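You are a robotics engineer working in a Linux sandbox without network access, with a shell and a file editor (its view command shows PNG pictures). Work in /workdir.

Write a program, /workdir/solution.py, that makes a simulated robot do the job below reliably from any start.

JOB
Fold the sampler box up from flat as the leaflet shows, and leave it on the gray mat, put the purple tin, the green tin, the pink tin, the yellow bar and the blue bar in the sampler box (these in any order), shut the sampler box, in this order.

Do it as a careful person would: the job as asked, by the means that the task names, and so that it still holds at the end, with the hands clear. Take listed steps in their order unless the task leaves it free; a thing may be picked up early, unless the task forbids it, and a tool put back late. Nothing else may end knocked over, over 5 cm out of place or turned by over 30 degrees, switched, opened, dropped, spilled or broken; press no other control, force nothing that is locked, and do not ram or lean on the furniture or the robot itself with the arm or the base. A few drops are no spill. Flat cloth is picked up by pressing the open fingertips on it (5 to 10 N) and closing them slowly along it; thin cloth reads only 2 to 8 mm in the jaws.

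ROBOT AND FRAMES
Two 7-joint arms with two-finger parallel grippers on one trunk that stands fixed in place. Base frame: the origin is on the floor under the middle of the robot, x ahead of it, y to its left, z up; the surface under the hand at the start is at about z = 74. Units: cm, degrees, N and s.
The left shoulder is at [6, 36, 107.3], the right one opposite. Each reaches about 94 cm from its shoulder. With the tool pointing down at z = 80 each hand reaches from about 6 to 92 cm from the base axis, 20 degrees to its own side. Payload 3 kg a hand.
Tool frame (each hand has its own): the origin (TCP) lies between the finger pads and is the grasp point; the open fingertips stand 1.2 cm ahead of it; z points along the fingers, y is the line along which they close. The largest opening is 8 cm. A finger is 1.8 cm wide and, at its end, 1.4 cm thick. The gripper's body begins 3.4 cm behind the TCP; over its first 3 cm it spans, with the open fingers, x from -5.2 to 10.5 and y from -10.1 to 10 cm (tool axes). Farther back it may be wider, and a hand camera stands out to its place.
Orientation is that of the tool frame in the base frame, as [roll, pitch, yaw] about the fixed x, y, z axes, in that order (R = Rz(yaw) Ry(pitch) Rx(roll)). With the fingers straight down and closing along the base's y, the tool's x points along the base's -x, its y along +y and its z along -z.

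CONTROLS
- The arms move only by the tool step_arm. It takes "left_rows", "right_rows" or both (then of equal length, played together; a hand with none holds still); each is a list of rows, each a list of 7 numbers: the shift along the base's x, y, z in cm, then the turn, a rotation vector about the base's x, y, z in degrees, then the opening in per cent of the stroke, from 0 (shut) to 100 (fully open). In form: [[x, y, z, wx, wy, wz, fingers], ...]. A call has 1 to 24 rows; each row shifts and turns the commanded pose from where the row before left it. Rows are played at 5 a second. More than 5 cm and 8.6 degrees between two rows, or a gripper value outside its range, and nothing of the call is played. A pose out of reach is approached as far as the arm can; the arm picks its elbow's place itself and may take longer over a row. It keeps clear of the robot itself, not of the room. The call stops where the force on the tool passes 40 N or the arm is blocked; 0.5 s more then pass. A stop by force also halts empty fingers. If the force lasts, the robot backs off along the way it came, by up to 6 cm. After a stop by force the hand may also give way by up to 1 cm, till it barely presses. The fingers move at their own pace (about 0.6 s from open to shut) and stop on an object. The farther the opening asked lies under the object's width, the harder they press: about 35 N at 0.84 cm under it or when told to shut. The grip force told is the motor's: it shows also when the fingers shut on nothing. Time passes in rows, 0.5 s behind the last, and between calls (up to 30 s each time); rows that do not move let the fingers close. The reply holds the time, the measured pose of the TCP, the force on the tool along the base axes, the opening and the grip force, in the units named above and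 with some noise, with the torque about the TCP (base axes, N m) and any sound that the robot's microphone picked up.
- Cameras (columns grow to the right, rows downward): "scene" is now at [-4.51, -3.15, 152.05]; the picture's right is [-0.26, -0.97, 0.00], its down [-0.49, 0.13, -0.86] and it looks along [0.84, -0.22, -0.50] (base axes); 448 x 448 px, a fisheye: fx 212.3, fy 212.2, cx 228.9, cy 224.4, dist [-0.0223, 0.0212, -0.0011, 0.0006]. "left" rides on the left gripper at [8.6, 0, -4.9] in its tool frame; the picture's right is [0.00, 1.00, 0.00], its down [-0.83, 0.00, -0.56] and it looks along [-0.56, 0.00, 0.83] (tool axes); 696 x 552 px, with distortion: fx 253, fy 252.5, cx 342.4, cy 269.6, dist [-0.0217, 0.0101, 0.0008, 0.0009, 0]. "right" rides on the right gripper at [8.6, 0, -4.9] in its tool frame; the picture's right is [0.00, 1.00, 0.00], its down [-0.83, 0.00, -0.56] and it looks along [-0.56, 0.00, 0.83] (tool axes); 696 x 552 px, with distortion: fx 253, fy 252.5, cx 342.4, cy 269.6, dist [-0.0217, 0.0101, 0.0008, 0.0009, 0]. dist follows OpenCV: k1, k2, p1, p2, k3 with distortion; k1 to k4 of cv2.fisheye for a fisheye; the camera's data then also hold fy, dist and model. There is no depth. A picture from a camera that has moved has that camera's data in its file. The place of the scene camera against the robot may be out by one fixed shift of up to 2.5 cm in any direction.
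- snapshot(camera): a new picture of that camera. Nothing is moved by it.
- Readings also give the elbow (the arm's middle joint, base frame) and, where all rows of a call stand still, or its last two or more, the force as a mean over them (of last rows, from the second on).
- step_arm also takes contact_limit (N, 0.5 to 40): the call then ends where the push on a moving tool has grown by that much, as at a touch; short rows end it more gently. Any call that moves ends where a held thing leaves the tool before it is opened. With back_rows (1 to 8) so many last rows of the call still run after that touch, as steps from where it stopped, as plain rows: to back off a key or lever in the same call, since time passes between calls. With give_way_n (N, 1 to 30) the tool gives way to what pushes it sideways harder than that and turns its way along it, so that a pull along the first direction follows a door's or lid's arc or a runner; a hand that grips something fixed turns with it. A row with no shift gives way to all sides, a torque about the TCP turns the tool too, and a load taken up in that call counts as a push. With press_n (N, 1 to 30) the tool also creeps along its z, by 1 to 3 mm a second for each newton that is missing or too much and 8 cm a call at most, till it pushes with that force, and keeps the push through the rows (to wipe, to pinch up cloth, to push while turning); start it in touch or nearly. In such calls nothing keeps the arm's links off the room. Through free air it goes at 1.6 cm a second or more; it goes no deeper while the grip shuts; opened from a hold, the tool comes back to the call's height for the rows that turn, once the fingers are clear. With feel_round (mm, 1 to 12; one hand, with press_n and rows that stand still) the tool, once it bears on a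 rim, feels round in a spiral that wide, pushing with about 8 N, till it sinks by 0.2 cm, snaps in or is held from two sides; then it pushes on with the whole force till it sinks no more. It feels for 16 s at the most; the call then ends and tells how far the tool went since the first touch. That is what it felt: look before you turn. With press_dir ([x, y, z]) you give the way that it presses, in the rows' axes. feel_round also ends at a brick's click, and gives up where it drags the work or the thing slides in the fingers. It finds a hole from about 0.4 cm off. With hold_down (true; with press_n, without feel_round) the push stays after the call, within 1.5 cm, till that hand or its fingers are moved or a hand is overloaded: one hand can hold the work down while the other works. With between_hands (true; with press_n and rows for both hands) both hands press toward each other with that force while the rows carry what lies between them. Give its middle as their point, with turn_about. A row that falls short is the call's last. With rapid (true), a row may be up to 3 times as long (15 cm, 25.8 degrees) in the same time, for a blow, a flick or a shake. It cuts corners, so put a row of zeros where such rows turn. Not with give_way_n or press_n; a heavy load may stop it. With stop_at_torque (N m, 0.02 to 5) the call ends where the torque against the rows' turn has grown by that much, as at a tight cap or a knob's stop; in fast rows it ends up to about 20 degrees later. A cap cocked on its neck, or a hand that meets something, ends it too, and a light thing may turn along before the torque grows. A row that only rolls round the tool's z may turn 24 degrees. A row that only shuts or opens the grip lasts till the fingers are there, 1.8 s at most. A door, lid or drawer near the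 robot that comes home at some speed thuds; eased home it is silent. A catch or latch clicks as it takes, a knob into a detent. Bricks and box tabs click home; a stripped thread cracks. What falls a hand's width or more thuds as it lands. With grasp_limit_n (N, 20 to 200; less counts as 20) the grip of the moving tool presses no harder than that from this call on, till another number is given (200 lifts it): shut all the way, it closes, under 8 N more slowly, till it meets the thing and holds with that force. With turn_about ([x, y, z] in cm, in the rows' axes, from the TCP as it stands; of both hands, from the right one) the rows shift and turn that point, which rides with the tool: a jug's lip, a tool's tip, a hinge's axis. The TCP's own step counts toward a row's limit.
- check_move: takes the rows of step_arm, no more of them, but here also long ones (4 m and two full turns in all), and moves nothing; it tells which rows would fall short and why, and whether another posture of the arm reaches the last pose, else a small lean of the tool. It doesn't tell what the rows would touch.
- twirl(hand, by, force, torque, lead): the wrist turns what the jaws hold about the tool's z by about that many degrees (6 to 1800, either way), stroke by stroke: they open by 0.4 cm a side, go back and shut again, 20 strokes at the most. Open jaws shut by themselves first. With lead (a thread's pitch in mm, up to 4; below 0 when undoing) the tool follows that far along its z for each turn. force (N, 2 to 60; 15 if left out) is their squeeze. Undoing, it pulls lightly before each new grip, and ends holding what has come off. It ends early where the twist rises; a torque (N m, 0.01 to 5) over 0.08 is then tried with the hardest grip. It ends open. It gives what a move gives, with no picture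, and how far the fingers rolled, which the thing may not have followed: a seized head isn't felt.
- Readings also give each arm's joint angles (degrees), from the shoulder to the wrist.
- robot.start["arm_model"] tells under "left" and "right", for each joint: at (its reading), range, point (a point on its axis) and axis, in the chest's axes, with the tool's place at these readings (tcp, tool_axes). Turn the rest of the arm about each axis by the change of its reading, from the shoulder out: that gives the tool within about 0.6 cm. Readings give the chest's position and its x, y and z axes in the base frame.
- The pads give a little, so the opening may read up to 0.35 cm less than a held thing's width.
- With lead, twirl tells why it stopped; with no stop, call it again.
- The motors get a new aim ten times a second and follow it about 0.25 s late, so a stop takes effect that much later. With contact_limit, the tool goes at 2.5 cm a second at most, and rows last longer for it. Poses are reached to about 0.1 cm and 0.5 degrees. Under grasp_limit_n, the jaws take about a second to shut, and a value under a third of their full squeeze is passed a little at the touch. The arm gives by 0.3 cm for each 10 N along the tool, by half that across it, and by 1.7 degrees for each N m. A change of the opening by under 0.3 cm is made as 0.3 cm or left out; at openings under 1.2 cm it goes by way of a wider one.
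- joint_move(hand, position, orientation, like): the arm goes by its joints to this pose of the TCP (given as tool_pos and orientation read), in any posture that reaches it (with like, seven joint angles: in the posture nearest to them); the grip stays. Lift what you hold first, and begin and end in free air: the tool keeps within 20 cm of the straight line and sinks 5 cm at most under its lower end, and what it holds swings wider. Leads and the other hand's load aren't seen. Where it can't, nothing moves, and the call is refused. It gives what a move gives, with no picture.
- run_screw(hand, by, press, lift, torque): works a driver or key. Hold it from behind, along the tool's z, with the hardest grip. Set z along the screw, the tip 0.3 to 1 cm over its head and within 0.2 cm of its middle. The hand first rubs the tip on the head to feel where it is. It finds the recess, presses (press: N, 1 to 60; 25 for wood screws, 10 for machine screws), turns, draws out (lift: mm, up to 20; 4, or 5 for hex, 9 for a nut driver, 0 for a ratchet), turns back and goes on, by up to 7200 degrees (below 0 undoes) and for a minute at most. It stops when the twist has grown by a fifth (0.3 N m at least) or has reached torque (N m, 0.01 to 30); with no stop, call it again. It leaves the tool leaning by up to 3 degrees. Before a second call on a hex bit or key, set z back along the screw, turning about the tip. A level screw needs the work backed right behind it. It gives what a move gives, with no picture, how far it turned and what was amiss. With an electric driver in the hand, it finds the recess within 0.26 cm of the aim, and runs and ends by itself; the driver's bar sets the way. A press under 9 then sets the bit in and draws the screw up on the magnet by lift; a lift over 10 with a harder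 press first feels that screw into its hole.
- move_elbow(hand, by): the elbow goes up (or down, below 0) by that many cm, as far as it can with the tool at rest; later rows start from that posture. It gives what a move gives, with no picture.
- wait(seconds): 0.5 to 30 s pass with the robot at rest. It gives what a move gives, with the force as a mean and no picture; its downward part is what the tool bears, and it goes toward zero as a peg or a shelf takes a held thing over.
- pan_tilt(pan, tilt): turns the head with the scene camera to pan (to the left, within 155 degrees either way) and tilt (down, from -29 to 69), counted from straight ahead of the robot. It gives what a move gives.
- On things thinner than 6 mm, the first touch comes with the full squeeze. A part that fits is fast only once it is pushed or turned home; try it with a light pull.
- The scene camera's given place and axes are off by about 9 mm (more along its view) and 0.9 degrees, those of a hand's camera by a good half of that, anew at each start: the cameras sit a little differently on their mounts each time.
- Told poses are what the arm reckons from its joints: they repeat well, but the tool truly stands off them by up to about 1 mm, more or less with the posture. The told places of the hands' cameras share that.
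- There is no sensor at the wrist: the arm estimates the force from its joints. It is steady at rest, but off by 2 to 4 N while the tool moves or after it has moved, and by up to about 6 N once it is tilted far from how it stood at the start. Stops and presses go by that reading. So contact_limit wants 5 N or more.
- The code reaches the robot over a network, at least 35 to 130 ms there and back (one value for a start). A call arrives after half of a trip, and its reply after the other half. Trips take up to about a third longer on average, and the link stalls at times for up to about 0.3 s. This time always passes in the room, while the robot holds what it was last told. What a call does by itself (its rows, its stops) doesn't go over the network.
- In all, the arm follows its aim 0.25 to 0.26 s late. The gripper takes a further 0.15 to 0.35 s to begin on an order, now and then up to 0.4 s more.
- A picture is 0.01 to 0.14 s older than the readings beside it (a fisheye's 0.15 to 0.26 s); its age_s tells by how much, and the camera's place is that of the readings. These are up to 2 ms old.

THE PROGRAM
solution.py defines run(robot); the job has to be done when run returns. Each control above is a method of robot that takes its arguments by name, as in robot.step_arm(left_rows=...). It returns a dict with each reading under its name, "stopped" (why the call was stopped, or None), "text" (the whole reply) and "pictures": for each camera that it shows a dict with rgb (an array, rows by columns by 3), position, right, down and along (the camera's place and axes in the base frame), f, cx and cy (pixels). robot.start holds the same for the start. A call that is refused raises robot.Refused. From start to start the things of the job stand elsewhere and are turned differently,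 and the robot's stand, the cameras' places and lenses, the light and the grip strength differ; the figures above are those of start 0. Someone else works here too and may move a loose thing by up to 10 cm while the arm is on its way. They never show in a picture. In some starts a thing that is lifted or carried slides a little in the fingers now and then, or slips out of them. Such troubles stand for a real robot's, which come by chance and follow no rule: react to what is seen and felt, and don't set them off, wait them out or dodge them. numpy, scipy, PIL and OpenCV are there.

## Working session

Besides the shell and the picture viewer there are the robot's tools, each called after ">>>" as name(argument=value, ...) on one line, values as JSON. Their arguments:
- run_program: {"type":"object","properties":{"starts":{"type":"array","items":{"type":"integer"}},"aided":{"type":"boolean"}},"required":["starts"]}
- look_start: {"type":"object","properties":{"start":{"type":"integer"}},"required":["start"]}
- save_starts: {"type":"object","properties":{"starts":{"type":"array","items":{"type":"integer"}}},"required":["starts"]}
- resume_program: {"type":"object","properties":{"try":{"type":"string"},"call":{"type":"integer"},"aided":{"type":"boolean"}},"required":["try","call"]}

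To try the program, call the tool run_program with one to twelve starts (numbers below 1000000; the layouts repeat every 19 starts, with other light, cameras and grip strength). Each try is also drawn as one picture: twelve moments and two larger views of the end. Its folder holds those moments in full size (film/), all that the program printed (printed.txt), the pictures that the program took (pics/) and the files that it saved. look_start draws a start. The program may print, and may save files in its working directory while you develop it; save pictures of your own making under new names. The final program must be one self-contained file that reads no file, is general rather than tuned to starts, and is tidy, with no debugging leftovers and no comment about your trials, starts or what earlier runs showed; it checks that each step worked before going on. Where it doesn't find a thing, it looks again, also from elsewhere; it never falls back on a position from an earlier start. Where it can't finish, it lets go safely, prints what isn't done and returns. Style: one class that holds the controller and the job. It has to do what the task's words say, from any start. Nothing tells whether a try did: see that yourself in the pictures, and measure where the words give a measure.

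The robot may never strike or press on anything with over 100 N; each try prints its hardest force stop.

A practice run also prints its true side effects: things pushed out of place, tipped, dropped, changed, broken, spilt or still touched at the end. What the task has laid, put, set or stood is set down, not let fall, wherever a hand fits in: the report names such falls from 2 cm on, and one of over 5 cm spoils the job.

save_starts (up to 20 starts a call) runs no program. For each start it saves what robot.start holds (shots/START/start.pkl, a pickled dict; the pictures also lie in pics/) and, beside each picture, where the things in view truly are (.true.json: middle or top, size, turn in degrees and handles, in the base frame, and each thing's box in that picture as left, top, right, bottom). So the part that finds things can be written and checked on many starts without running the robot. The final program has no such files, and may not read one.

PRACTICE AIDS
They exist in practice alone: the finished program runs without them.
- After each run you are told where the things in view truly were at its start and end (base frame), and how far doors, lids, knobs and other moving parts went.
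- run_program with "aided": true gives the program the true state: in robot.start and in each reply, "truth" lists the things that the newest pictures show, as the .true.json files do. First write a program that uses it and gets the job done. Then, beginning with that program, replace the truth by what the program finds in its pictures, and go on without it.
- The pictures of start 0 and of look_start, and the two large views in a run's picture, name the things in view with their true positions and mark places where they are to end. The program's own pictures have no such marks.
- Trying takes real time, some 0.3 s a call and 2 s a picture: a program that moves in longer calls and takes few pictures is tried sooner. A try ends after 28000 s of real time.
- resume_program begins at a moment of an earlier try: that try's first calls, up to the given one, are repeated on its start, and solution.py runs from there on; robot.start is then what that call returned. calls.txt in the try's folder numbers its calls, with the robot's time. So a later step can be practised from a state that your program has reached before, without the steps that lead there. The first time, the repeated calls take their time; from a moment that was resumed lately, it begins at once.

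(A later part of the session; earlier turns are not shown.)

```bash
cd /workdir && cat src/c_vision.py
```

```text
    # ------------------------------------------------------------------ seeing

    def view(self, hand):
        """A new picture, with how warm and how light it is: card is warm and the mat is not, whatever the shade."""
        view = dict(self.robot.snapshot(camera=hand)['pictures'][hand], hand=hand)
        view['hands'] = {each: (*self.pose(each), self.now[each + '_finger_gap']) for each in HANDS}
        rgb = cv2.GaussianBlur(view['rgb'].astype(np.float32), (0, 0), 0.8)
        total = rgb.sum(2) + 15
        view['tone'] = np.dstack([(rgb[..., 0] - rgb[..., 2]) / total, np.log(total)])
        return view

    def camera(self, view, state=None):
        """The place and axes of a view's camera, corrected for how it sits on its mount."""
        mount = np.array([(state or self.state)[name] for name in MOUNTS[view['hand']]])
        axes = np.column_stack([view['right'], view['down'], view['along']])
        return view['position'] + axes @ mount[:3], axes @ turn(mount[3:])

    def project(self, view, points, state=None):
        """Pixels of points of the base frame; those outside the field of view go far off the picture."""
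        eye, axes = self.camera(view, state)
        local = (points - eye) @ axes
        x, y = np.moveaxis(local[..., :2] / np.maximum(local[..., 2:], 1e-3), -1, 0)
        k1, k2, p1, p2, k3 = view['dist']
        r2 = np.minimum(x * x + y * y, 5.0)
        scale = 1 + r2 * (k1 + r2 * (k2 + r2 * k3))
        x, y = x * scale + 2 * p1 * x * y + p2 * (r2 + 2 * x * x), y * scale + 2 * p2 * x * y + p1 * (r2 + 2 * y * y)
        pixels = np.stack([view['cx'] + view['f'] * x, view['cy'] + view['fy'] * y], -1)
        return np.where((r2 < 5.0)[..., None], pixels, -1e3)

    def shown(self, view, points):
        """Which points are in the picture and not behind a hand."""
        pixels, eye = self.project(view, points), self.camera(view)[0]
        free = ((pixels > 4) & (pixels < np.array(view['rgb'].shape[1::-1]) - 5)).all(-1)
        for hand, (place, turned, gap) in view['hands'].items():
            boxes = [((-2.9, -11, -11), (2.9, 11, -2.9))]
            for side in (1, -1):
                boxes += [((-1.3, side * (gap / 2 - 0.3), -3.4), (1.3, side * (gap / 2 + 1.8), 1.6)),
                          ((-1.4, side * (gap / 2 - 0.3), -3.4), (1.4, side * (gap / 2 + 3.2), -0.4))]
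            if hand == 'left' and self.load:
                boxes += [((-3, -gap / 2, -0.4), (3, gap / 2, 2.2))]
            if hand != view['hand']:
                boxes += [((-5.8, -2.8, -9), (11.3, 2.8, -4)), ((-5.5, -5.5, -35), (5.5, 5.5, -10))]
            start, rays = (eye - place) @ turned, (points - eye) @ turned + 1e-9
            for corner, opposite in boxes:
                one, other = (corner - start) / rays, (opposite - start) / rays
                free &= np.maximum(np.minimum(one, other).max(-1), 0) > np.minimum(np.maximum(one, other).min(-1), 1)
        return free

    def on_mat(self, points, margin=0.0):
        return (np.abs(points[..., :2] - self.mat) < MAT_HALF - margin).all(-1)

    @staticmethod
    def sample(image, pixels):
        return cv2.remap(image, pixels.astype(np.float32), None, cv2.INTER_LINEAR, borderMode=cv2.BORDER_REPLICATE)

    @staticmethod
    def frames(state):
        """For each panel, the turn and the shift that take it from the flat blank to its place in the base frame."""
        frames = {None: (turn(UP, state['yaw']), np.array([state['x'], state['y'], MAT_Z + HINGE_Z]))}
        for name, (parent, hinge, out, _) in PANELS.items():
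            fold, hinge, (turned, shift) = turn([out[1], -out[0], 0], state.get(name, 0.0)), np.array([*hinge, 0]), frames[parent]
            frames[name] = turned @ fold, shift + turned @ (hinge - fold @ hinge)
        return [np.array(column) for column in zip(*map(frames.get, PANELS))]

    @staticmethod
    def first_hit(frames, eye, points):
        """For the rays from the eye through the points: the panel that each meets (or -1), and how far along."""
        turned, shift = frames
        start = np.einsum('pij,pi->pj', turned, eye - shift)[:, None]
        rays = (points - eye) @ turned
        reach = -start[..., 2] / (rays[..., 2] + 1e-9)
        cell = np.clip((start + reach[..., None] * rays)[..., :2] * 20 + 700.5, 0, 1399).astype(int)
        reach[(CHART[cell[..., 1], cell[..., 0]] != np.arange(len(turned))[:, None]) | (reach < 0)] = np.inf
        return np.where(np.isfinite(reach.min(0)), reach.argmin(0), -1), reach.min(0)

    def edges(self, view, state):
        """The marks of the panels' outlines that should show as edges, and what lies behind them."""
        frames, eye = self.frames(state), self.camera(view, state)[0]
        turned, shift = frames[0][MARK_PANEL], frames[1][MARK_PANEL]
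        place, along, out = (np.einsum('nij,nj->ni', turned, flat) for flat in (MARK_PLACE, MARK_ALONG, MARK_OUT))
        place, normal = place + shift, turned[..., 2]
        distance = np.linalg.norm(place - eye, axis=1)
        across = np.cross(along, place - eye)
        across *= (np.sign((across * out).sum(1)) / np.linalg.norm(across, axis=1))[:, None]
        step = across * np.maximum(0.3, distance / 90)[:, None]
        (inside, _), (behind, depth) = (self.first_hit(frames, eye, place + way * step) for way in (-1, 1))
        depth = (depth - 1) * distance
        alike = (behind >= 0) & (np.abs((frames[0][behind, :, 2] * normal).sum(1)) > 0.85)
        keep = (inside == MARK_PANEL) & ~alike & (depth > -0.8) & self.shown(view, place)
        crease = depth < 0
        face = np.where(crease, np.sign(((eye - place) * normal).sum(1)), np.sign((across * normal).sum(1)))
        flat = MARK_PLACE + CARD / 2 * (face[:, None] * UP - crease[:, None] * MARK_OUT)
        ray = place + step - eye
        ground = eye + ray * ((MAT_Z - eye[2]) / np.minimum(ray[:, 2], -1e-6))[:, None]
        before_mat = (behind < 0) & self.on_mat(ground, 0.8)
        keep &= (behind >= 0) | (ground[:, 0] > self.mat[0] - MAT_HALF[0] + 0.8)
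        pixel = self.project(view, place, state)
        tangent, outward = (self.project(view, place + 0.05 * way, state) - pixel for way in (along, across))
        way = tangent[:, ::-1] * [1, -1] / (np.linalg.norm(tangent, axis=1)[:, None] + 1e-9)
        zoom = (way * outward).sum(1) / 0.05
        edges = dict(panel=MARK_PANEL, flat=flat, way=way * np.sign(zoom)[:, None], zoom=np.abs(zoom), before_mat=before_mat)
        return {key: value[keep & (np.linalg.norm(tangent, axis=1) > 0.1)] for key, value in edges.items()}

    def edge_pixels(self, view, edges, state):
        turned, shift = self.frames(state)
        return self.project(view, np.einsum('nij,nj->ni', turned[edges['panel']], edges['flat']) + shift[edges['panel']], state)

    def match(self, view, state, reach):
        """Looks for each edge within `reach` of its place, and adds how far off (pixels) and how clear (0 to 1) it is."""
        edges = self.edges(view, state)
        if not len(edges['panel']):
            return dict(edges, pixel=np.zeros((0, 2)), off=np.zeros(0), clear=np.zeros(0))
        pixel, way, parts = self.edge_pixels(view, edges, state), edges['way'][:, None], np.linspace(-1, 1, 41)
        offsets = np.maximum(reach * edges['zoom'], 2.0)[:, None] * parts
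        line = pixel[:, None] + offsets[..., None] * way
        warmer, lighter = np.moveaxis(self.sample(view['tone'], line - 2 * way) - self.sample(view['tone'], line + 2 * way), -1, 0)
        strength = np.where(edges['before_mat'][:, None], np.maximum(warmer, 0) / 0.12, np.hypot(warmer / 0.1, lighter / 0.4))
        best = (np.tanh(strength) * (1 - 0.4 * parts ** 2)).argmax(1)[:, None]
        peak, middle = np.take_along_axis(strength, best, 1), np.take_along_axis(offsets, best, 1)
        weight = np.maximum(strength - 0.6 * peak, 0) * (np.abs(offsets - middle) < 3) + 1e-9
        return dict(edges, pixel=pixel, off=(weight * offsets).sum(1) / weight.sum(1), clear=np.clip(1.5 * peak[:, 0] - 0.3, 0, 1))

    def fit(self, views, state, play, reaches=(1.2, 0.8, 0.5, 0.3, 0.2, 0.2)):
        """Moves the outlines onto the pictures' edges; `play` names what may change, and by about how much."""
        names, prior = list(play), state
        stiff = 1 / np.array(list(play.values())) ** 2
        for reach in reaches:
            slopes, offs, noises, weights = [], [], [], []
            for view in views:
                edges = self.match(view, state, reach)
                moved = [self.edge_pixels(view, edges, {**state, name: state[name] + 0.01}) - edges['pixel'] for name in names]
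                slopes.append((np.array(moved) * edges['way']).sum(2).T / 0.01)
                offs.append(edges['off'])
                noises.append(0.6 + 0.03 * edges['zoom'] + 0.25 * (reach - 0.2) * edges['zoom'])
                weights.append(edges['clear'] * np.where(edges['before_mat'], 0.3, 0.06))
            slope, off, noise, weight = map(np.concatenate, (slopes, offs, noises, weights))
            strain, change = np.array([state[name] - prior[name] for name in names]), np.zeros(len(names))
            for _ in range(6):
                trust = weight / noise ** 2 / (1 + ((off - slope @ change) / (2 * noise)) ** 2) ** 2
                change = np.linalg.solve(slope.T * trust @ slope + np.diag(stiff), slope.T @ (trust * off) - stiff * strain)
            state = {**state, **{name: state[name] + step for name, step in zip(names, change)}}
        return state

    def score(self, views, state):
        """How well a state explains the pictures: edges that show count for it, missing ones against it."""
        found = [self.match(view, state, 0.25) for view in views]
        return sum(((edges['clear'] - 0.5) * np.where(edges['before_mat'], 1.0, 0.5)).sum() for edges in found)

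    def agrees(self, views, state):
        """Whether most of the outline that should show against the mat does."""
        clear = np.concatenate([edges['clear'][edges['before_mat']] for edges in (self.match(view, state, 0.25) for view in views)])
        return len(clear) < 20 or (clear > 0.2).mean() > 0.65

    def table_warmth(self, view):
        return self.sample(view['tone'][..., 0].copy(), self.project(view, TABLE)), self.shown(view, TABLE)

    def find_mat(self, views):
        """The mat is the rectangle at whose border the table's wood begins."""
        half, votes = np.int32(MAT_HALF / CELL), 0.0
        for warmth, shown in map(self.table_warmth, views):
            for axis in (0, 1):
                rise = np.clip(np.roll(warmth, -2, axis) - np.roll(warmth, 2, axis), -0.2, 0.2) * shown
                border = ndimage.convolve1d(rise, np.ones(2 * half[1 - axis] + 1), 1 - axis, mode='constant')
                votes += np.roll(border, -half[axis], axis) - np.roll(border, half[axis], axis)
        self.mat = TABLE.reshape(-1, 3)[ndimage.gaussian_filter(votes, 1).argmax(), :2]

    def silhouette(self, view, state):
        """The cells of the table that the box hides."""
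        eye, cells = self.camera(view)[0], np.zeros(TABLE.shape[:2], np.float32)
        for turned, shift, (*_, outline) in zip(*self.frames(state), PANELS.values()):
            rays = np.array(outline) @ turned[:, :2].T + shift - eye
            ground = eye + rays * (MAT_Z - eye[2]) / np.minimum(rays[:, 2:], -1)
            cv2.fillPoly(cells, [np.int32(np.round((ground - TABLE[0, 0])[:, 1::-1] / CELL * 8))], 1.0, shift=3)
        return cells

    def find_box(self, views):
        """Lays the box's silhouette over what has the colour of card on the mat."""
        cards, size = [], TABLE.shape[:2]
        for view in views:
            (warmth, shown), (red, _, blue) = self.table_warmth(view), self.white[view['hand']]
            cards.append(np.clip((warmth - (red - blue) / 3 - 0.075) / 0.04, -1, 1) * (shown & self.on_mat(TABLE, 0.5)))
        spectra, state = [np.fft.rfft2(card) for card in cards], self.state
        for turns in (range(-90, 91, 5), range(-6, 7, 2), range(-2, 3)):
            trials = []
            for twist in turns:
                trial = {**state, 'yaw': state['yaw'] + twist}
                overlap = np.fft.irfft2(sum(spectrum * np.fft.rfft2(self.silhouette(view, trial)).conj()
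                                            for view, spectrum in zip(views, spectra)), size)
                x, y = ((np.unravel_index(overlap.argmax(), size) + np.divide(size, 2)) % size - np.divide(size, 2)) * CELL
                trials.append((overlap.max(), {**trial, 'x': state['x'] + x, 'y': state['y'] + y}))
            state = max(trials, key=lambda trial: trial[0])[1]
        return state

    def mat_gray(self, view):
        """The mat's colour in a picture, which serves as that camera's white."""
        warmth, shown = self.table_warmth(view)
        known = shown & self.on_mat(TABLE, 1.5)
        low, high = np.percentile(warmth[known], (10, 40))
        gray = np.median(self.sample(view['rgb'], self.project(view, TABLE))[known & (warmth >= low) & (warmth <= high)], 0)
        return np.float32(gray / gray.mean())

    def patches(self, view, name, height):
        """The patches of an item's colour and about its size, each with a first guess of its pose. Glare may split one.

        A tin's underside has no colour; it is lighter than what lies around it.
        """
        hsv = cv2.cvtColor(cv2.GaussianBlur(view['rgb'] / self.white[view['hand']], (0, 0), 1.0), cv2.COLOR_RGB2HSV)
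        if name == 'underside':
            blue = view['rgb'][..., 2].copy()
            mask = np.uint8((blue > 1.3 * cv2.medianBlur(blue, 201)) & (hsv[..., 1] < 0.14))
        else:
            hue, spread, least = COLOUR[name]
            mask = np.uint8((np.abs(wrap(hsv[..., 0] - hue)) < spread) & (hsv[..., 1] > least + 2 / (hsv[..., 2] + 1)))
        mask = cv2.morphologyEx(cv2.morphologyEx(mask, cv2.MORPH_OPEN, np.ones((3, 3))), cv2.MORPH_CLOSE, np.ones((5, 5)))
        place, turned, gap = view['hands'][view['hand']]
        for side in (1, -1):
            pad = np.array(list(product((-1.2, 1.2), (side * (gap / 2 - 0.05), side * (gap / 2 + 1.6)), (-1.5, 1.4))))
            cv2.fillConvexPoly(mask, cv2.convexHull(np.int32(self.project(view, place + pad @ turned.T))), 0)
        pieces = [piece for piece in cv2.findContours(mask, cv2.RETR_EXTERNAL, cv2.CHAIN_APPROX_SIMPLE)[0] if cv2.contourArea(piece) > 30]
        eye, axes = self.camera(view)
        lens = np.array([[view['f'], 0, view['cx']], [0, view['fy'], view['cy']], [0, 0, 1]])
        for pair in combinations_with_replacement(pieces, 2):
            hull = np.float32(cv2.convexHull(np.vstack(pair)))
            rays = np.insert(cv2.undistortPoints(hull, lens, np.array(view['dist']))[:, 0], 2, 1, axis=1) @ axes.T
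            top = eye + rays * (height + 1.3 - eye[2]) / np.minimum(rays[:, 2:], -0.01)
            middle, (length, width), yaw = cv2.minAreaRect(np.float32(top[:, :2]))
            if length * width > 4 and max(length, width) < 9:
                yield dict(view=view, eye=eye, reach=(hull[:, 0] @ WAYS).max(0), zoom=np.sqrt(cv2.contourArea(hull) / (length * width)),
                           guess=np.array([*middle, height, yaw]))

    def fit_item(self, name, patches, play, lie, sway):
        """The pose at which an item's outline lies on the patches, and the mean misfit.

        Its height may differ from the guess by about `play`, and its roll and pitch from `lie` by about `sway`.
        """
        shape, guess = SHAPE[name.split()[-1]], patches[-1]['guess']

        def placed(pose):
            turned = Rotation.from_euler('xyz', pose[3:6], degrees=True).as_matrix()
            return turned, pose[:3] + UP * np.abs(shape @ turned[2]).max()

        def misfit(pose):
            (turned, middle), offs = placed(pose), []
            for patch in patches:
                eye = (patch['eye'] - middle) @ turned
                shown = shape[:, :2] @ eye[:2] > 0.6 * np.linalg.norm(eye[:2]) if name.endswith('tin') and eye[2] < 0.9 else slice(None)
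                reach = (self.project(patch['view'], shape[shown] @ turned.T + middle) @ WAYS).max(0)
                offs.append((reach + pose[6] - patch['reach']) / patch['zoom'])
            return np.concatenate([*offs, 0.1 * np.array([(pose[2] - guess[2]) / play, *(pose[3:5] - lie[:2]) / sway, pose[6]])])

        fit = least_squares(misfit, [*guess[:3], *lie[:2], guess[3] + lie[2], 0], x_scale=[1, 1, 1, 20, 20, 20, 1],
                            loss='soft_l1', f_scale=0.1, max_nfev=20)
        turned, middle = placed(fit.x)
        return dict(place=fit.x[:3], middle=middle, normal=turned[:, 2], tilt=np.degrees(np.arccos(min(abs(turned[2, 2]), 1))),
                    points=np.vstack([shape, -shape, shape / 2]) @ turned.T + middle, misfit=np.abs(fit.fun).mean())

    def shine(self, view, item):
        """How light the picture is where a tin on its rim shows bare metal. This tells its underside from its lid."""
        rim = item['middle'] - 0.55 * item['normal'] + [turn(item['normal'], angle) @ UP * 2 for angle in range(-50, 51, 10)]
        return self.sample(view['tone'], self.project(view, rim[None]))[0, :, 1].mean()

    def spot(self, views, name, height, play):
        """The best sighting of an item that all the views agree on, or None. Its height is known within `play`.

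        One that has fallen may lie in any way, and a tin may then show only its bare underside.
        """
        def fits(colour, lies, play, sway):
            return [self.fit_item(colour, patches, play, lie, sway)
                    for patches in product(*(self.patches(view, colour, height) for view in views)) for lie in lies[kind]
                    if np.ptp([patch['guess'][:2] for patch in patches], axis=0).max() < 3 and self.in_field(patches[0]['guess'])]

        def best(found):
            return min(found, key=itemgetter('misfit'), default=None)

        kind = name.split()[-1]
        flat = best(fits(name, FLAT, play, 0.3))
        if name not in self.fallen or flat and flat['misfit'] < 0.12:
            return flat
        taken = [SLOTS[other][:2] for other in self.packed - {name}]
        upturned = kind == 'tin' and best(each for each in fits('underside', FLAT, play, 0.3)
                                          if all(np.linalg.norm(self.local(each['place'])[:2] - slot) > 2 for slot in taken))
        if upturned and upturned['misfit'] < 0.1:
            return upturned
        found = fits(name, FALLEN, 1.0, 15)
        fallen = best(found)
        if kind == 'tin' and fallen and fallen['tilt'] > 70:
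            fallen = max((each for each in found if each['misfit'] < fallen['misfit'] + 0.04), key=lambda each: self.shine(views[-1], each))
        return fallen if fallen and fallen['misfit'] < 0.6 * flat['misfit'] else flat

    def in_field(self, place):
        """Whether a place is on the table between the lid's end of the mat and the left arm's reach."""
        x, y = place[:2] - self.mat
        return -24 < y < 66 and -23 < x < (19 if y < 21 else 34)

    def look(self, *hands, **expected):
        """Follows small moves of the box and its raised panels, from where the hands are."""
        views, state = [self.view(hand) for hand in hands or HANDS], {**self.state, **expected}
        state = self.fit(views, state, {**POSE, **{name: 6.0 for name in HINGES if state[name] > 5 and name not in self.locked}})
        if not self.agrees(views, state):
            raise RuntimeError('the box is not as it was')
        self.state = state

    def survey(self, middle):
        """Pictures of the whole table, from high above either side of its middle."""
        self.move(**{hand: [dict(place=np.array([54, middle + 35 * side, MAT_Z + 35]), gap=self.jaw[hand],
                                 turned=turn(UP, 90 * side) @ np.diag([1.0, -1.0, -1.0]))] for hand, side in zip(HANDS, (1, -1))})
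        return [self.view(hand) for hand in HANDS]

    def calibrate(self):
        """Finds the mat and the blank, and learns from the blank's outline how the cameras sit on their mounts."""
        views = self.survey(-5)
        self.find_mat(views)
        self.white = {view['hand']: self.mat_gray(view) for view in views}
        self.state.update(x=self.mat[0], y=self.mat[1], yaw=180.0, **dict.fromkeys(MOUNTS['left'] + MOUNTS['right'], 0.0))
        self.state = self.find_box(views)
        for stops in ((((0, -7, 14), 85), ((3, 26, 10), 60)), (((3, -12, 14), 0), ((3, 17, 14), 0)),
                      (((0, -14, 20), -90), ((0, 22, 20), 90))):
            self.move(**{hand: [self.at(point, facing + 180 - self.state['yaw'])] for hand, (point, facing) in zip(HANDS, stops)})
            views += [self.view(hand) for hand in HANDS]
        play = {'x': 2.0, 'y': 2.0, 'yaw': 3.0, **dict.fromkeys(MOUNTS['left'] + MOUNTS['right'], 0.5)}
        self.state = self.fit(views, self.state, play, (2, 1.5, 1, 0.6, 0.4, 0.2, 0.2, 0.2))
        self.find_mat(views[:2])
        return all(self.agrees([view], self.state) for view in views)

    def review(self, options=({},)):
        """Looks at the box from both ends and takes the best of the options, which are sets of angles.

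        After a step that met no trouble, a near tie goes to the last option.
        """
        def best(views, state):
            trials = [self.fit(views, {**state, **option}, {**POSE, **dict.fromkeys(option, 8.0)}) for option in options]
            return max(trials, key=lambda trial: self.score(views, trial) + 6 * (trial is trials[-1] and not self.trouble))

        lid_up = max(option.get('back', self.state['back']) for option in options) > 10
        self.move(left=[self.at((0, -15, 17) if lid_up else (0, -12, 14), -90)],
                  right=[self.at((0, 33, 18) if lid_up else (0, 22, 14), 90)])
        self.lift_elbows()
        views = [self.view(hand) for hand in HANDS]
        state = best(views, self.state)
        if not all(self.agrees([view], state) for view in views):
            views = self.survey(self.mat[1])
            state = best(views, self.find_box(views))
            if not self.agrees(views, state):
                raise RuntimeError('the box is not to be found')
        self.state = state
```

```bash
cd /workdir && cat aided.py sol_full.py tr.sh vis.py; ls runs/072_start111 runs/072_start111/pics | head -80; cat runs/072_start111/printed.txt; cat runs/072_start111/calls.txt | cut -c1-220 | head -150
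```

```text
"""Dev subclass: logging against the truth (never used for control), data recording."""
import pickle, inspect, numpy as np, builtins
from packer import *
import packer
from dev import clear
TN={'back wall':'back','left back ear':'far back ear','left side':'far side','lid':'lid','left lid wing':'far wing','right back ear':'near back ear','front wall':'front','wall top':'top','left front ear':'far front ear','inner wall':'inner','right lid wing':'near wing','right side':'near side','right front ear':'near front ear','lid flap':'flap'}
AB={'back':'BW','far back ear':'fBE','far side':'fS','lid':'LID','far wing':'fW','near back ear':'nBE','front':'FW','top':'WT','far front ear':'fFE','inner':'IW','near wing':'nW','near side':'nS','near front ear':'nFE','flap':'FL'}
def true_box(T,seen):
    b=T['sampler box']; c=np.array(b['centre'][:2]); yaw=wrap(b['yaw'],180); num=0; den=1/.29**2
    for n,Y in(('back wall',7.56),('front wall',-7.56),('lid',12.81),('lid flap',27.06),('wall top',-12.81),('inner wall',-13.38)):
        t=T.get('sampler box '+n)
        if t and 'sampler box '+n in seen and 'pivot' in t and abs(t['pivot'][2]-74.2)<.15 and abs(np.hypot(*(t['pivot'][:2]-c))-abs(Y))<.25:
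            d=(np.array(t['pivot'][:2])-c)*np.sign(Y); a=wrap(np.degrees(np.arctan2(d[1],d[0]))-90-yaw); w=1/np.degrees(.04/abs(Y))**2
            if abs(a)<1: num+=w*a; den+=w
    return c,yaw+num/den
def log(*a):
    with open('trace.txt','a') as f: builtins.print(*a,file=f)
def both(*a): builtins.print(*a); log('>>',*a)
packer.print=both
class Spy:
    """Passes calls on and shows the replies to the logger."""
    def __init__(s,robot,owner): s.r=robot; s.o=owner; s.start=robot.start; s.Refused=robot.Refused; s.n=0
    def __getattr__(s,k):
        def call(**a):
            r=getattr(s.r,k)(**a); s.n+=1; s.o.upd(r); return r
        return call
class Dev(BoxPacker):
    def __init__(s,robot):
        s.T={}; s.seen=[]; s.nlook=0; s.last={}; s.q6=99; s.ag=[]
        super().__init__(Spy(robot,s)); s.upd(robot.start)
    def upd(s,r):
        if r.get('truth'): s.seen=[t['name'] for t in r['truth']]
        for t in r.get('truth',[]):
            o=s.T.get(t['name'])
            if o and 'centre' in t and (t['name']=='sampler box' or ' tin' in t['name'] or ' bar' in t['name']):
                d=np.subtract(t['centre'],o['centre'])
                if np.linalg.norm(d)>1.5 and t['name']!=(s.load or {}).get('name') and 'slide_box' not in [f.function for f in inspect.stack(0)]: log('  MOVED',t['name'],d.round(1),'tilt',t.get('tilt'),'t=%.0f'%s.now['clock'])
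            s.T[t['name']]=t
    def angles(s): return {TN[n[12:]]:t['now'] for n,t in s.T.items() if n[12:] in TN}
    def play(s,rows,options):
        S={h:list(s.pose(h))+[s.now[h+'_finger_gap']] for h in HANDS}; m=99
        for i in range(len(next(iter(rows.values())))):
            for h in HANDS:
                if h+'_rows' in rows:
                    r=rows[h+'_rows'][i]; S[h]=[S[h][0]+r[:3],turn(r[3:6])@S[h][1],r[6]*.08]
            if i%2 and np.linalg.norm(S['left'][0]-S['right'][0])<26: m=min(m,clear(*S['left'],*S['right']))
        if m<1.0: log('  !! hand clearance %.1f'%m)
        super().play(rows,options)
        s.q6=min(s.q6,*(abs(s.now[h+'_joint angles'][5]) for h in HANDS))
        if s.now['stopped']: log('  STOP t=%.0f #%d'%(s.now['clock'],s.robot.n),s.now['stopped'][:150]); s.note('  at stop')
        for l in s.now['text'].split('\n'):
            if 'hear' in l: log('  SOUND t=%.0f'%s.now['clock'],l)
            elif 'short' in l or 'reach' in l or 'robot' in l: log('  NOTE',l[:260])
    def note(s,tag=''):
        f=lambda h:h[0].upper()+' '+' '.join(f'{v:.1f}' for v in s.tips(h))+' F '+' '.join(f'{v:.0f}' for v in s.axes.T@np.array(s.now[h+'_contact_force']))+' g%.1f'%s.now[h+'_finger_gap']
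        o=''
        if 'sampler box' in s.T:
            b=s.T['sampler box']; d=s.local(np.array(b['centre'])); A=s.angles()
            a=' '.join(f'{AB[n]}={v:.0f}' for n,v in A.items() if abs(v-s.last.get(n,0))>.9); s.last.update({n:v for n,v in A.items() if abs(v-s.last.get(n,0))>.9})
            o=f"box {d[0]:.1f} {d[1]:.1f} y{wrap(b['yaw']-s.state['yaw']):.0f}{' t%d'%b['tilt'] if b['tilt'] else ''} {a}"
        log(f"{tag} t={s.now['clock']:.0f} #{s.robot.n} q6={s.q6:.0f}|",' | '.join(f(h) for h in HANDS),'|',o); s.q6=99
    def view(s,hand):
        v=super().view(hand); s.nlook+=1
        tag='/'.join(f.function for f in inspect.stack(0)[1:6][::-1] if f.function[0]!='<' and f.function not in('attempt','work','do_job','run','look'))
        pic={k:x for k,x in v.items() if k not in('tone','hands','hand')}; pic['rgb']=cv2.imencode('.jpg',pic['rgb'][:,:,::-1],[1,97])[1]
        pickle.dump(dict(tag=f'{s.step}/{tag}',pics={hand:pic},now={k:x for k,x in s.now.items() if k not in('pictures','truth')},T=dict(s.T),seen=list(s.seen),state=dict(s.state),mat=s.mat,white=s.white,load=s.load,n=s.robot.n,jpg=True),open(f"look_{s.nlook:03d}.pkl",'wb'))
        return v
    def agrees(s,views,state):
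        c=np.concatenate([e['clear'][e['before_mat']] for e in (s.match(v,state,.25) for v in views)]); s.ag.append('%d:%.2f'%(len(c),c.mean() if len(c) else 1))
        return super().agrees(views,state)
    def err(s,tag):
        o=''
        if 'sampler box' in s.T:
            c,yaw=true_box(s.T,s.seen); A=s.angles()
            o='err %.2f %.2f %.1f '%(s.state['x']-c[0],s.state['y']-c[1],s.state['yaw']-yaw)+' '.join(f'{AB[n]} {A[n]:.0f}:{s.state[n]:.0f}' for n in A if abs(A[n]-s.state[n])>7)
        log(f'  {tag} L{s.nlook}',' '.join(s.ag),'at %.1f %.1f %.1f'%tuple(s.state[k] for k in POSE),o); s.ag=[]
    def look(s,*a,**k):
        try: super().look(*a,**k)
        finally: s.err('look')
    def review(s,options=({},)):
        try: super().review(options)
        finally: s.err('review '+' '.join(f'{AB[n]}={s.state[n]:.0f}' for n in options[0]))
    def calibrate(s):
        r=super().calibrate(); s.err('calibrate %s mat %s'%(r,s.mat)); return r
    def spot(s,views,name,height,play):
        r=super().spot(views,name,height,play)
        if name in (s.step or '') or 'check' in (s.step or ''):
            t=s.T.get(name)
            log(f'  spot L{s.nlook} {name} x{len(views)}',r and 'misfit %.2f at %s'%(r['misfit'],s.local(r['place']).round(1)),r and t and 'err %s tilt %.0f/%s'%((r['middle']-t['centre']).round(2),r['tilt'],t['tilt']))
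        return r
    def attempt(s,step,action,done,*a):
        log('==',step,'t=%.0f #%d'%(s.now['clock'],s.robot.n)); n=[0]
        def act():
            n[0]+=1
            if n[0]>1: both('again:',step,'t=%.0f #%d'%(s.now['clock'],s.robot.n))
            if n[0]>s.tries and 'pack' not in step: raise SystemExit
            action()
        super().attempt(step,act,done,*a); s.note('done')
    def lift_elbows(s):
        a=[s.now[h+'_elbow'] for h in HANDS]; n=s.robot.n; super().lift_elbows()
        if s.robot.n>n: log('  elbows',np.round(a),'->',np.round([s.now[h+'_elbow'] for h in HANDS]).ravel(),s.now['stopped'],s.now['text'][:150].replace('\n',' '))
    def swing(s,h,stop,like):
        t=s.now['clock']; super().swing(h,stop,like); log('  swing %.1f s'%(s.now['clock']-t),np.round(s.now[h+'_joint angles']),np.round(s.pose(h)[0]-stop['place'],2))
    def take(s,name,item,others,*g): log('  take',np.round(g,1),'tilt %.0f'%item['tilt']); super().take(name,item,others,*g); log('  holds',{k:np.round(v,1) for k,v in s.load.items() if k in('width','below','aside')},s.now['left_finger_gap'])
    def stroke(s,a,f,b,**o): log('  stroke',np.round(a,1),round(f),np.round(b,1),'drag' if o else 'tip'); super().stroke(a,f,b,**o)
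    tries=9
    def restore(s,run,n):
        d=pickle.load(open(f'/workdir/runs/{run}/look_{n:03d}.pkl','rb')); s.state,s.mat,s.white=dict(d['state']),d['mat'],d['white']; s.T={**d['T'],**s.T}
import sys
sys.path.insert(0,'/workdir')
from aided import *
def run(robot):
    s=Dev(robot); s.tries=4
    try: s.do_job()
    except SystemExit: print('aborted')
#!/bin/bash
# short digest of a run's trace
for r in "$@"; do echo "-- $r"; grep -v "^down\|^taken\|^77\|  swing\|click\|^floor\|^one\|^end\|^pinch\|^==\|^done\|  spot\|  grip\|^two\|^up \|^on \|^pads\|^shut \|^seat\|^creased\|^astride\|^in \|^29\|^back\|MOVED sampler box \[.*tilt 1" runs/$r/trace.txt | awk '/^  look|^  calib/{bad=0; for(i=1;i<=NF;i++){ if($i~/^[0-9]+:[01]\./){split($i,a,":"); if(a[2]<0.72)bad=1} if($i=="err"&&($(i+1)^2>.12||$(i+2)^2>.12||$(i+3)^2>1))bad=1 } if(!bad)next} /^  review/{for(i=2;i<=NF&&$i~/=/;i++)s=s" "$i; next} {print substr($0,1,175)} END{print s}'; done
"""Offline harness for the vision part (per-view pickles of Dev runs)."""
import sys,time; sys.path.insert(0,'/workdir')
from data import *
import packer
from packer import *
from aided import TN,AB,true_box
class Fake:
    def __init__(s,d): s.d=d; s.start=d['now']
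    def snapshot(s,camera): return dict(pictures={camera:s.d['pics'][camera]})
def get(run,*ns):
    """controller in the state of the first look, its views, and the first record"""
    D=[load(f'/workdir/runs/{run}/look_{n:03d}.pkl') for n in ns]; s=BoxPacker(Fake(D[0])); V=[]
    for d in D: s.robot.d=d; s.now=d['now']; V+=[s.view(h) for h in d['pics']]
    d=D[0]; s.state,s.mat,s.white,s.load=dict(d['state']),d['mat'],d['white'],d['load']
    return s,V,D[-1]
def truth(d):
    c,yaw=true_box(d['T'],d['seen'])
    return dict(x=c[0],y=c[1],yaw=yaw,**{TN[n[12:]]:t['now'] for n,t in d['T'].items() if n[12:] in TN})
def draw(s,v,state,reach=.3,z=1):
    e=s.match(v,state,reach); im=cv2.resize(v['rgb'],None,fx=z,fy=z,interpolation=cv2.INTER_CUBIC)
    for p,m,c in zip(e['pixel'],e['before_mat'],e['clear']):
        cv2.circle(im,tuple(np.int32((p+.5)*z*8-4)),10,((0,255,0) if m else (0,200,255)) if c>.5 else (255,0,0),-1,cv2.LINE_AA,3)
    return im
def crop(s,v,name,c,yaw=0):
    hsv = cv2.cvtColor(cv2.GaussianBlur(v['rgb'] / s.white[v['hand']], (0, 0), 1.0), cv2.COLOR_RGB2HSV)
    hue, spread, least = COLOUR[name]
    mask = np.uint8((np.abs(wrap(hsv[..., 0] - hue)) < spread) & (hsv[..., 1] > least+2/(hsv[...,2]+1)))
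    P=s.project(v,SHAPE[name[-3:]]@turn(UP,yaw+90).T+c-np.array([0,0,.9])); c=P.mean(0); r=np.abs(P-c).max()*1.5; z=130/r
    M=np.array([[z,0,130-z*c[0]],[0,z,130-z*c[1]]]); im=cv2.warpAffine(v['rgb'],M,(260,260),flags=cv2.INTER_CUBIC); m=cv2.warpAffine(mask,M,(260,260),flags=cv2.INTER_NEAREST)
    cv2.drawContours(im,cv2.findContours(m,cv2.RETR_LIST,1)[0],-1,(255,0,0),1)
    for p in (P-c)*z+130: cv2.circle(im,tuple(np.int32(p)),1,(0,255,0),-1)
    return im
if __name__=='__main__':
    run=sys.argv[1]; ims=[]
    for n in map(int,sys.argv[2:]):
        s,V,d=get(run,n); ims.append((draw(s,V[0],s.state) if s.mat is not None else V[0]['rgb'],f"{n} {d['tag']}"))
    sheet(ims,'/workdir/pics/t.png',min(len(ims),3 if len(ims)>4 else 2),.7)
runs/072_start111:
calls.txt
film
film.png
pics
printed.txt
solution.py

runs/072_start111/pics:
000_left.json
000_left.png
000_right.json
000_right.png
000_scene.json
000_scene.png
002_left.json
002_left.png
003_right.json
003_right.png
006_left.json
006_left.png
007_right.json
007_right.png
009_left.json
009_left.png
010_right.json
010_right.png
013_left.json
013_left.png
014_right.json
014_right.png
016_left.json
016_left.png
017_right.json
017_right.png
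021_left.json
021_left.png
022_left.json
022_left.png
025_left.json
025_left.png
026_left.json
026_left.png
028_left.json
028_left.png
029_left.json
029_left.png
031_left.json
031_left.png
032_left.json
032_left.png
035_left.json
035_left.png
036_left.json
036_left.png
039_left.json
039_left.png
040_right.json
040_right.png
047_left.json
047_left.png
062_left.json
062_left.png
063_right.json
063_right.png
066_left.json
066_left.png
067_right.json
067_right.png
074_left.json
074_left.png
079_left.json
079_left.png
080_right.json
080_right.png
083_left.json
083_left.png
084_right.json
084_right.png
091_left.json
fold the near side: the box is not as it was
fold the near side: the box is not as it was
fold the near side: a pose is out of reach
fold the near side: the box is not as it was
fold the near side: a pose is out of reach
Not done: "fold the near side" and the steps after it (it did not work in 6 tries).
1 3.2 s step_arm
2 3.3 s snapshot
3 3.5 s snapshot
4 9.2 s step_arm
5 9.2 s snapshot
6 9.3 s snapshot
7 12.1 s step_arm
8 12.1 s snapshot
9 12.2 s snapshot
10 15.4 s step_arm
11 15.5 s snapshot
12 15.6 s snapshot
13 18.9 s step_arm
14 19.0 s snapshot
15 19.1 s snapshot
16 21.3 s step_arm
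17 24.1 s step_arm
18 24.1 s snapshot
19 24.4 s snapshot
20 26.7 s step_arm
21 26.7 s snapshot
22 26.9 s snapshot
23 28.8 s step_arm
24 28.8 s snapshot
25 29.0 s snapshot
26 30.8 s step_arm
27 30.9 s snapshot
28 31.1 s snapshot
29 32.7 s step_arm
30 32.8 s snapshot
31 33.0 s snapshot
32 34.4 s step_arm
33 36.4 s step_arm
34 36.4 s snapshot
35 36.5 s snapshot
36 38.3 s step_arm
37 39.7 s step_arm
38 40.6 s step_arm
39 41.8 s step_arm
40 42.6 s step_arm
41 42.6 s snapshot
42 44.5 s step_arm
43 46.0 s step_arm
44 47.2 s step_arm
45 51.5 s step_arm
46 55.7 s step_arm
47 58.3 s step_arm
48 62.9 s wait
49 65.0 s step_arm
50 66.4 s step_arm
51 69.3 s step_arm
52 69.4 s snapshot
53 69.5 s snapshot
54 73.0 s step_arm
55 73.0 s snapshot
56 73.1 s snapshot
57 75.0 s step_arm
58 76.3 s step_arm
59 77.1 s step_arm
60 78.2 s step_arm
61 79.0 s step_arm
62 79.0 s snapshot
63 82.5 s step_arm
64 83.6 s step_arm
65 86.6 s step_arm
66 86.6 s snapshot
67 86.7 s snapshot
68 90.1 s step_arm
69 90.1 s snapshot
70 90.2 s snapshot
71 92.1 s step_arm
72 93.4 s step_arm
73 94.4 s step_arm
74 95.5 s step_arm
75 96.3 s step_arm
76 96.4 s snapshot
77 99.6 s step_arm
78 100.9 s step_arm
79 103.9 s step_arm
80 104.0 s snapshot
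81 104.0 s snapshot
82 107.4 s step_arm
83 107.5 s snapshot
84 107.6 s snapshot
85 109.4 s step_arm
86 110.8 s step_arm
87 111.7 s step_arm
88 112.9 s step_arm
89 113.7 s step_arm
90 113.7 s snapshot
91 115.7 s step_arm
92 119.4 s step_arm
93 122.8 s step_arm
94 124.1 s step_arm
95 127.1 s step_arm
96 127.2 s snapshot
97 127.2 s snapshot
98 130.6 s step_arm
99 130.7 s snapshot
100 130.8 s snapshot
101 132.6 s step_arm
102 134.0 s step_arm
103 134.9 s step_arm
104 136.1 s step_arm
105 136.9 s step_arm
106 136.9 s snapshot
107 140.3 s step_arm
108 141.7 s step_arm
109 144.7 s step_arm
110 144.7 s snapshot
111 144.8 s snapshot
112 148.2 s step_arm
113 148.2 s snapshot
114 148.3 s snapshot
115 150.2 s step_arm
116 151.6 s step_arm
117 152.5 s step_arm
118 153.7 s step_arm
119 154.4 s step_arm
120 154.5 s snapshot
121 156.5 s step_arm
122 160.4 s step_arm
123 163.7 s step_arm
124 165.1 s step_arm
125 168.1 s step_arm
126 168.1 s snapshot
127 168.2 s snapshot
128 170.8 s step_arm
129 171.6 s step_arm
```

```bash
cd /workdir && python3 build.py && cp sol_full.py solution.py && cat build.py final.py
```

```text
"""Joins the parts in src/ into one module."""
import sys
parts=['a_head','model','b_motion','c_vision','d_steps','e_items','f_job']
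import os
text=''.join(open(f'/workdir/src/{p}.py').read() for p in parts if os.path.exists(f'/workdir/src/{p}.py'))
open(sys.argv[1] if len(sys.argv)>1 else '/workdir/packer.py','w').write(text.rstrip()+'\n')
"""Builds solution.py without the practice-only note lines."""
import subprocess,re
subprocess.run(['python3','/workdir/build.py'],check=True)
t=''.join(l for l in open('/workdir/packer.py') if not l.strip().startswith('self.note('))
assert 'note(' not in t
open('/workdir/solution.py','w').write(t); compile(t,'solution.py','exec'); print(len(t.splitlines()),'lines')
```

View /workdir/runs/072_start111/film.png

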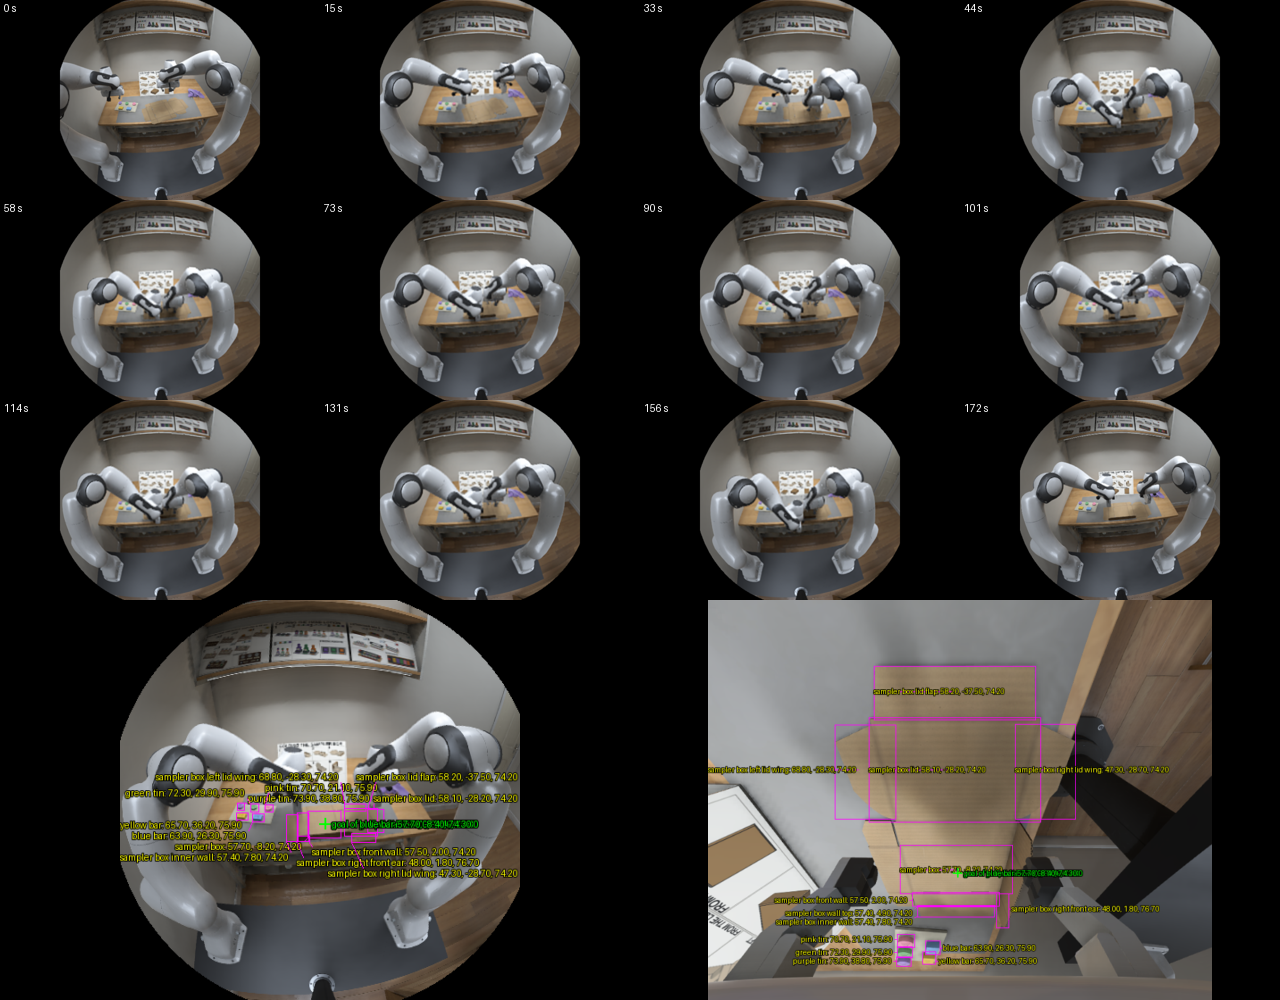

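>>> run_program(starts=[111,114], aided=true)

```text
start 111: the program ran to its end; ended at 759 s after 468 calls; force stops 1, the hardest at 40 N; side effects: none; picture: runs/073_start111/film.png
truly, at the start (base frame, cm): sampler box middle [60.3, -7.4, 74.2], turned -164.0 degrees; gray mat top [67.1, -6.0, 74.0], turned -90.0 degrees; purple tin middle [73.9, 38.8, 75.9], turned -10.0 degrees; sampler box inside top [60.4, -7.5, 74.3], turned -164.0 degrees; green tin middle [72.3, 29.9, 75.9], turned -10.0 degrees; pink tin middle [70.7, 21.1, 75.9], turned -10.0 degrees; yellow bar middle [65.7, 36.2, 75.9], turned -10.0 degrees; blue bar middle [63.9, 26.3, 75.9], turned -10.0 degrees; sampler box back wall middle [63.1, -17.2, 74.2], turned to -0.0 degrees (shut 90.0, open 0.0); sampler box left back ear middle [74.3, -14.0, 74.2], turned to 0.0 degrees (shut 90.0, open 0.0); sampler box lid middle [65.7, -26.6, 74.2], turned to 0.0 degrees (shut 90.0, open 0.0); sampler box right back ear middle [51.7, -20.3, 74.2], turned to 0.0 degrees (shut 90.0, open 0.0); sampler box left side middle [71.7, -4.2, 74.2], turned to -0.0 degrees (shut 90.0, open 0.0); sampler box right side middle [49.0, -10.5, 74.2], turned to 0.0 degrees (shut 90.0, open 0.0); sampler box left lid wing middle [76.1, -24.1, 74.2], turned to 0.0 degrees (shut 90.0, open 0.0); sampler box right lid wing middle [55.4, -29.8, 74.2], turned to 0.0 degrees (shut 90.0, open 0.0)
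truly, at the end (base frame, cm): sampler box wall top middle [60.1, -2.1, 79.4], turned to 87.4 degrees (shut 90.0, open 0.0); sampler box front wall middle [60.1, -1.8, 76.8], turned to 89.5 degrees (shut 90.0, open 0.0); sampler box lid flap middle [60.1, -2.8, 77.3], turned to 88.0 degrees (shut 90.0, open 0.0); sampler box inner wall middle [60.1, -2.4, 76.8], turned to 91.8 degrees (shut 90.0, open 0.0); sampler box lid middle [60.4, -10.0, 79.4], turned to 91.8 degrees (shut 90.0, open 0.0); sampler box left side middle [69.5, -9.1, 76.8], turned to 89.2 degrees (shut 90.0, open 0.0); sampler box right side middle [51.2, -9.7, 76.8], turned to 89.2 degrees (shut 90.0, open 0.0); sampler box back wall middle [60.6, -17.0, 76.8], turned to 88.0 degrees (shut 90.0, open 0.0); guest towel middle [84.6, -55.3, 75.9], its own corners [[79.0, -44.4, 74.3], [77.4, -58.2, 75.9], [73.6, -66.2, 74.7], [86.4, -45.6, 79.0]], 33% lying open; cream prep board middle [68.7, 30.6, 74.5], turned -10.0 degrees; box leaflet middle [95.1, -6.0, 87.3], turned -90.0 degrees
truly, parts that move: sampler box back wall turns from 90 (shut) to 0 (open) degrees: -0 at the start, -0.8 to 90.6 on the way, 88 at the end; sampler box left back ear turns from 90 (shut) to 0 (open) degrees: 0 at the start, -10.5 to 172 on the way, 91.5 at the end; sampler box lid turns from 90 (shut) to 0 (open) degrees: 0 at the start, -0.5 to 91.8 on the way, 91.8 at the end; sampler box right back ear turns from 90 (shut) to 0 (open) degrees: 0 at the start, -12.3 to 172 on the way, 91.5 at the end; sampler box left side turns from 90 (shut) to 0 (open) degrees: -0 at the start, -0 to 141 on the way, 89.2 at the end; sampler box right side turns from 90 (shut) to 0 (open) degrees: 0 at the start, -0.1 to 141.9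 on the way, 89.2 at the end; sampler box left lid wing turns from 90 (shut) to 0 (open) degrees: 0 at the start, 0 to 168.8 on the way, 94.5 at the end; sampler box right lid wing turns from 90 (shut) to 0 (open) degrees: 0 at the start, 0 to 168 on the way, 94.2 at the end
fold the front: stopped in row 2 (left hand): the force on the tool passed its limit at 40 N (the readings are from after the stop); the commanded pose is now the measured one
again: fold the front t=275 #176
fold the front: stopped in row 6 (left hand): the force on the tool changed by as much as was asked; the commanded pose now lies on the row's line, as far along as the tool got
again: fold the front t=300 #190
fold the front: stopped in row 7 (left hand): the force on the tool changed by as much as was asked; the commanded pose now lies on the row's line, as far along as the tool got
again: fold the front t=325 #204
pack the green tin: stopped in row 3 (left hand): the held thing left the tool; the commanded pose is now the measured one
again: pack the green tin t=540 #327
pack the green tin: stopped in row 4 (left hand): the held thing left the tool; the commanded pose is now the measured one
again: pack the green tin t=566 #342
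The box is folded, packed and shut.

start 114: the program ran to its end; ended at 135 s after 95 calls; force stops 0; side effects: none; picture: runs/073_start114/film.png
truly, at the start (base frame, cm): sampler box middle [57.6, -7.1, 74.2], turned -158.0 degrees; gray mat top [62.1, -11.0, 74.0], turned -90.0 degrees; purple tin middle [60.6, 37.3, 75.9], turned 34.0 degrees; sampler box inside top [57.7, -7.2, 74.3], turned -158.0 degrees; green tin middle [65.7, 29.9, 75.9], turned 34.0 degrees; pink tin middle [70.7, 22.4, 75.9], turned 34.0 degrees; yellow bar middle [56.6, 29.8, 75.9], turned 34.0 degrees; blue bar middle [62.2, 21.5, 75.9], turned 34.0 degrees; sampler box left back ear middle [72.3, -12.2, 74.2], turned to 0.0 degrees (shut 90.0, open 0.0); box leaflet middle [90.1, -11.0, 87.3], turned -90.0 degrees; sampler box left side middle [68.6, -2.8, 74.2], turned to 0.0 degrees (shut 90.0, open 0.0); sampler box back wall middle [61.4, -16.6, 74.2], turned to -0.0 degrees (shut 90.0, open 0.0); sampler box left lid wing middle [75.1, -22.0, 74.2], turned to 0.0 degrees (shut 90.0, open 0.0); sampler box lid middle [65.0, -25.6, 74.2], turned to 0.0 degrees (shut 90.0, open 0.0); sampler box left front ear middle [64.8, 6.7, 74.2], turned to -0.0 degrees (shut 90.0, open 0.0); sampler box front wall middle [53.9, 2.4, 74.2], turned to -0.0 degrees (shut 90.0, open 0.0)
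truly, at the end (base frame, cm): sampler box middle [53.7, -13.7, 74.2], turned -180.0 degrees; gray mat top [62.1, -11.0, 74.0], turned -90.0 degrees; purple tin middle [60.6, 37.3, 75.9], turned 34.0 degrees; sampler box inside top [53.7, -13.8, 74.3], turned -180.0 degrees; green tin middle [65.7, 29.9, 75.9], turned 34.0 degrees; pink tin middle [70.7, 22.4, 75.9], turned 34.0 degrees; yellow bar middle [56.6, 29.8, 75.9], turned 34.0 degrees; blue bar middle [62.2, 21.5, 75.9], turned 34.0 degrees; sampler box front wall middle [53.6, -3.5, 74.2], turned to 0.0 degrees (shut 90.0, open 0.0); sampler box wall top middle [53.6, -0.6, 74.2], turned to -0.0 degrees (shut 90.0, open 0.0); sampler box lid middle [53.7, -33.6, 74.2], turned to -0.0 degrees (shut 90.0, open 0.0); sampler box inner wall middle [53.6, 2.3, 74.2], turned to -0.0 degrees (shut 90.0, open 0.0); sampler box right front ear middle [44.1, -3.5, 76.7], turned to -0.2 degrees (shut 90.0, open 0.0); sampler box lid flap middle [53.8, -42.9, 74.2], turned to 0.0 degrees (shut 90.0, open 0.0); sampler box left lid wing middle [64.5, -33.9, 74.2], turned to 0.1 degrees (shut 90.0, open 0.0); sampler box left front ear middle [65.4, -3.4, 74.2], turned to 0.0 degrees (shut 90.0, open 0.0)
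truly, parts that move: sampler box left back ear turns from 90 (shut) to 0 (open) degrees: 0 at the start, 0 to 0.7 on the way, 0.7 at the end; sampler box left side turns from 90 (shut) to 0 (open) degrees: 0 at the start, 0 to 0 on the way, 0 at the end; sampler box back wall turns from 90 (shut) to 0 (open) degrees: -0 at the start, -0 to -0 on the way, 0 at the end; sampler box left lid wing turns from 90 (shut) to 0 (open) degrees: 0 at the start, 0 to 0.1 on the way, 0.1 at the end; sampler box lid turns from 90 (shut) to 0 (open) degrees: 0 at the start, 0 to 0 on the way, -0 at the end; sampler box left front ear turns from 90 (shut) to 0 (open) degrees: -0 at the start, -0 to -0 on the way, 0 at the end; sampler box front wall turns from 90 (shut) to 0 (open) degrees: -0 at the start, -0 to -0 on the way, 0 at the end; sampler box right lid wing turns from 90 (shut) to 0 (open) degrees: 0 at the start, 0 to 0 on the way, 0 at the end
again: fold the near side t=66 #47
fold the near side: a pose is out of reach
again: fold the near side t=89 #63
fold the near side: a pose is out of reach
again: fold the near side t=112 #79
fold the near side: a pose is out of reach
again: fold the near side t=135 #95
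aborted
```

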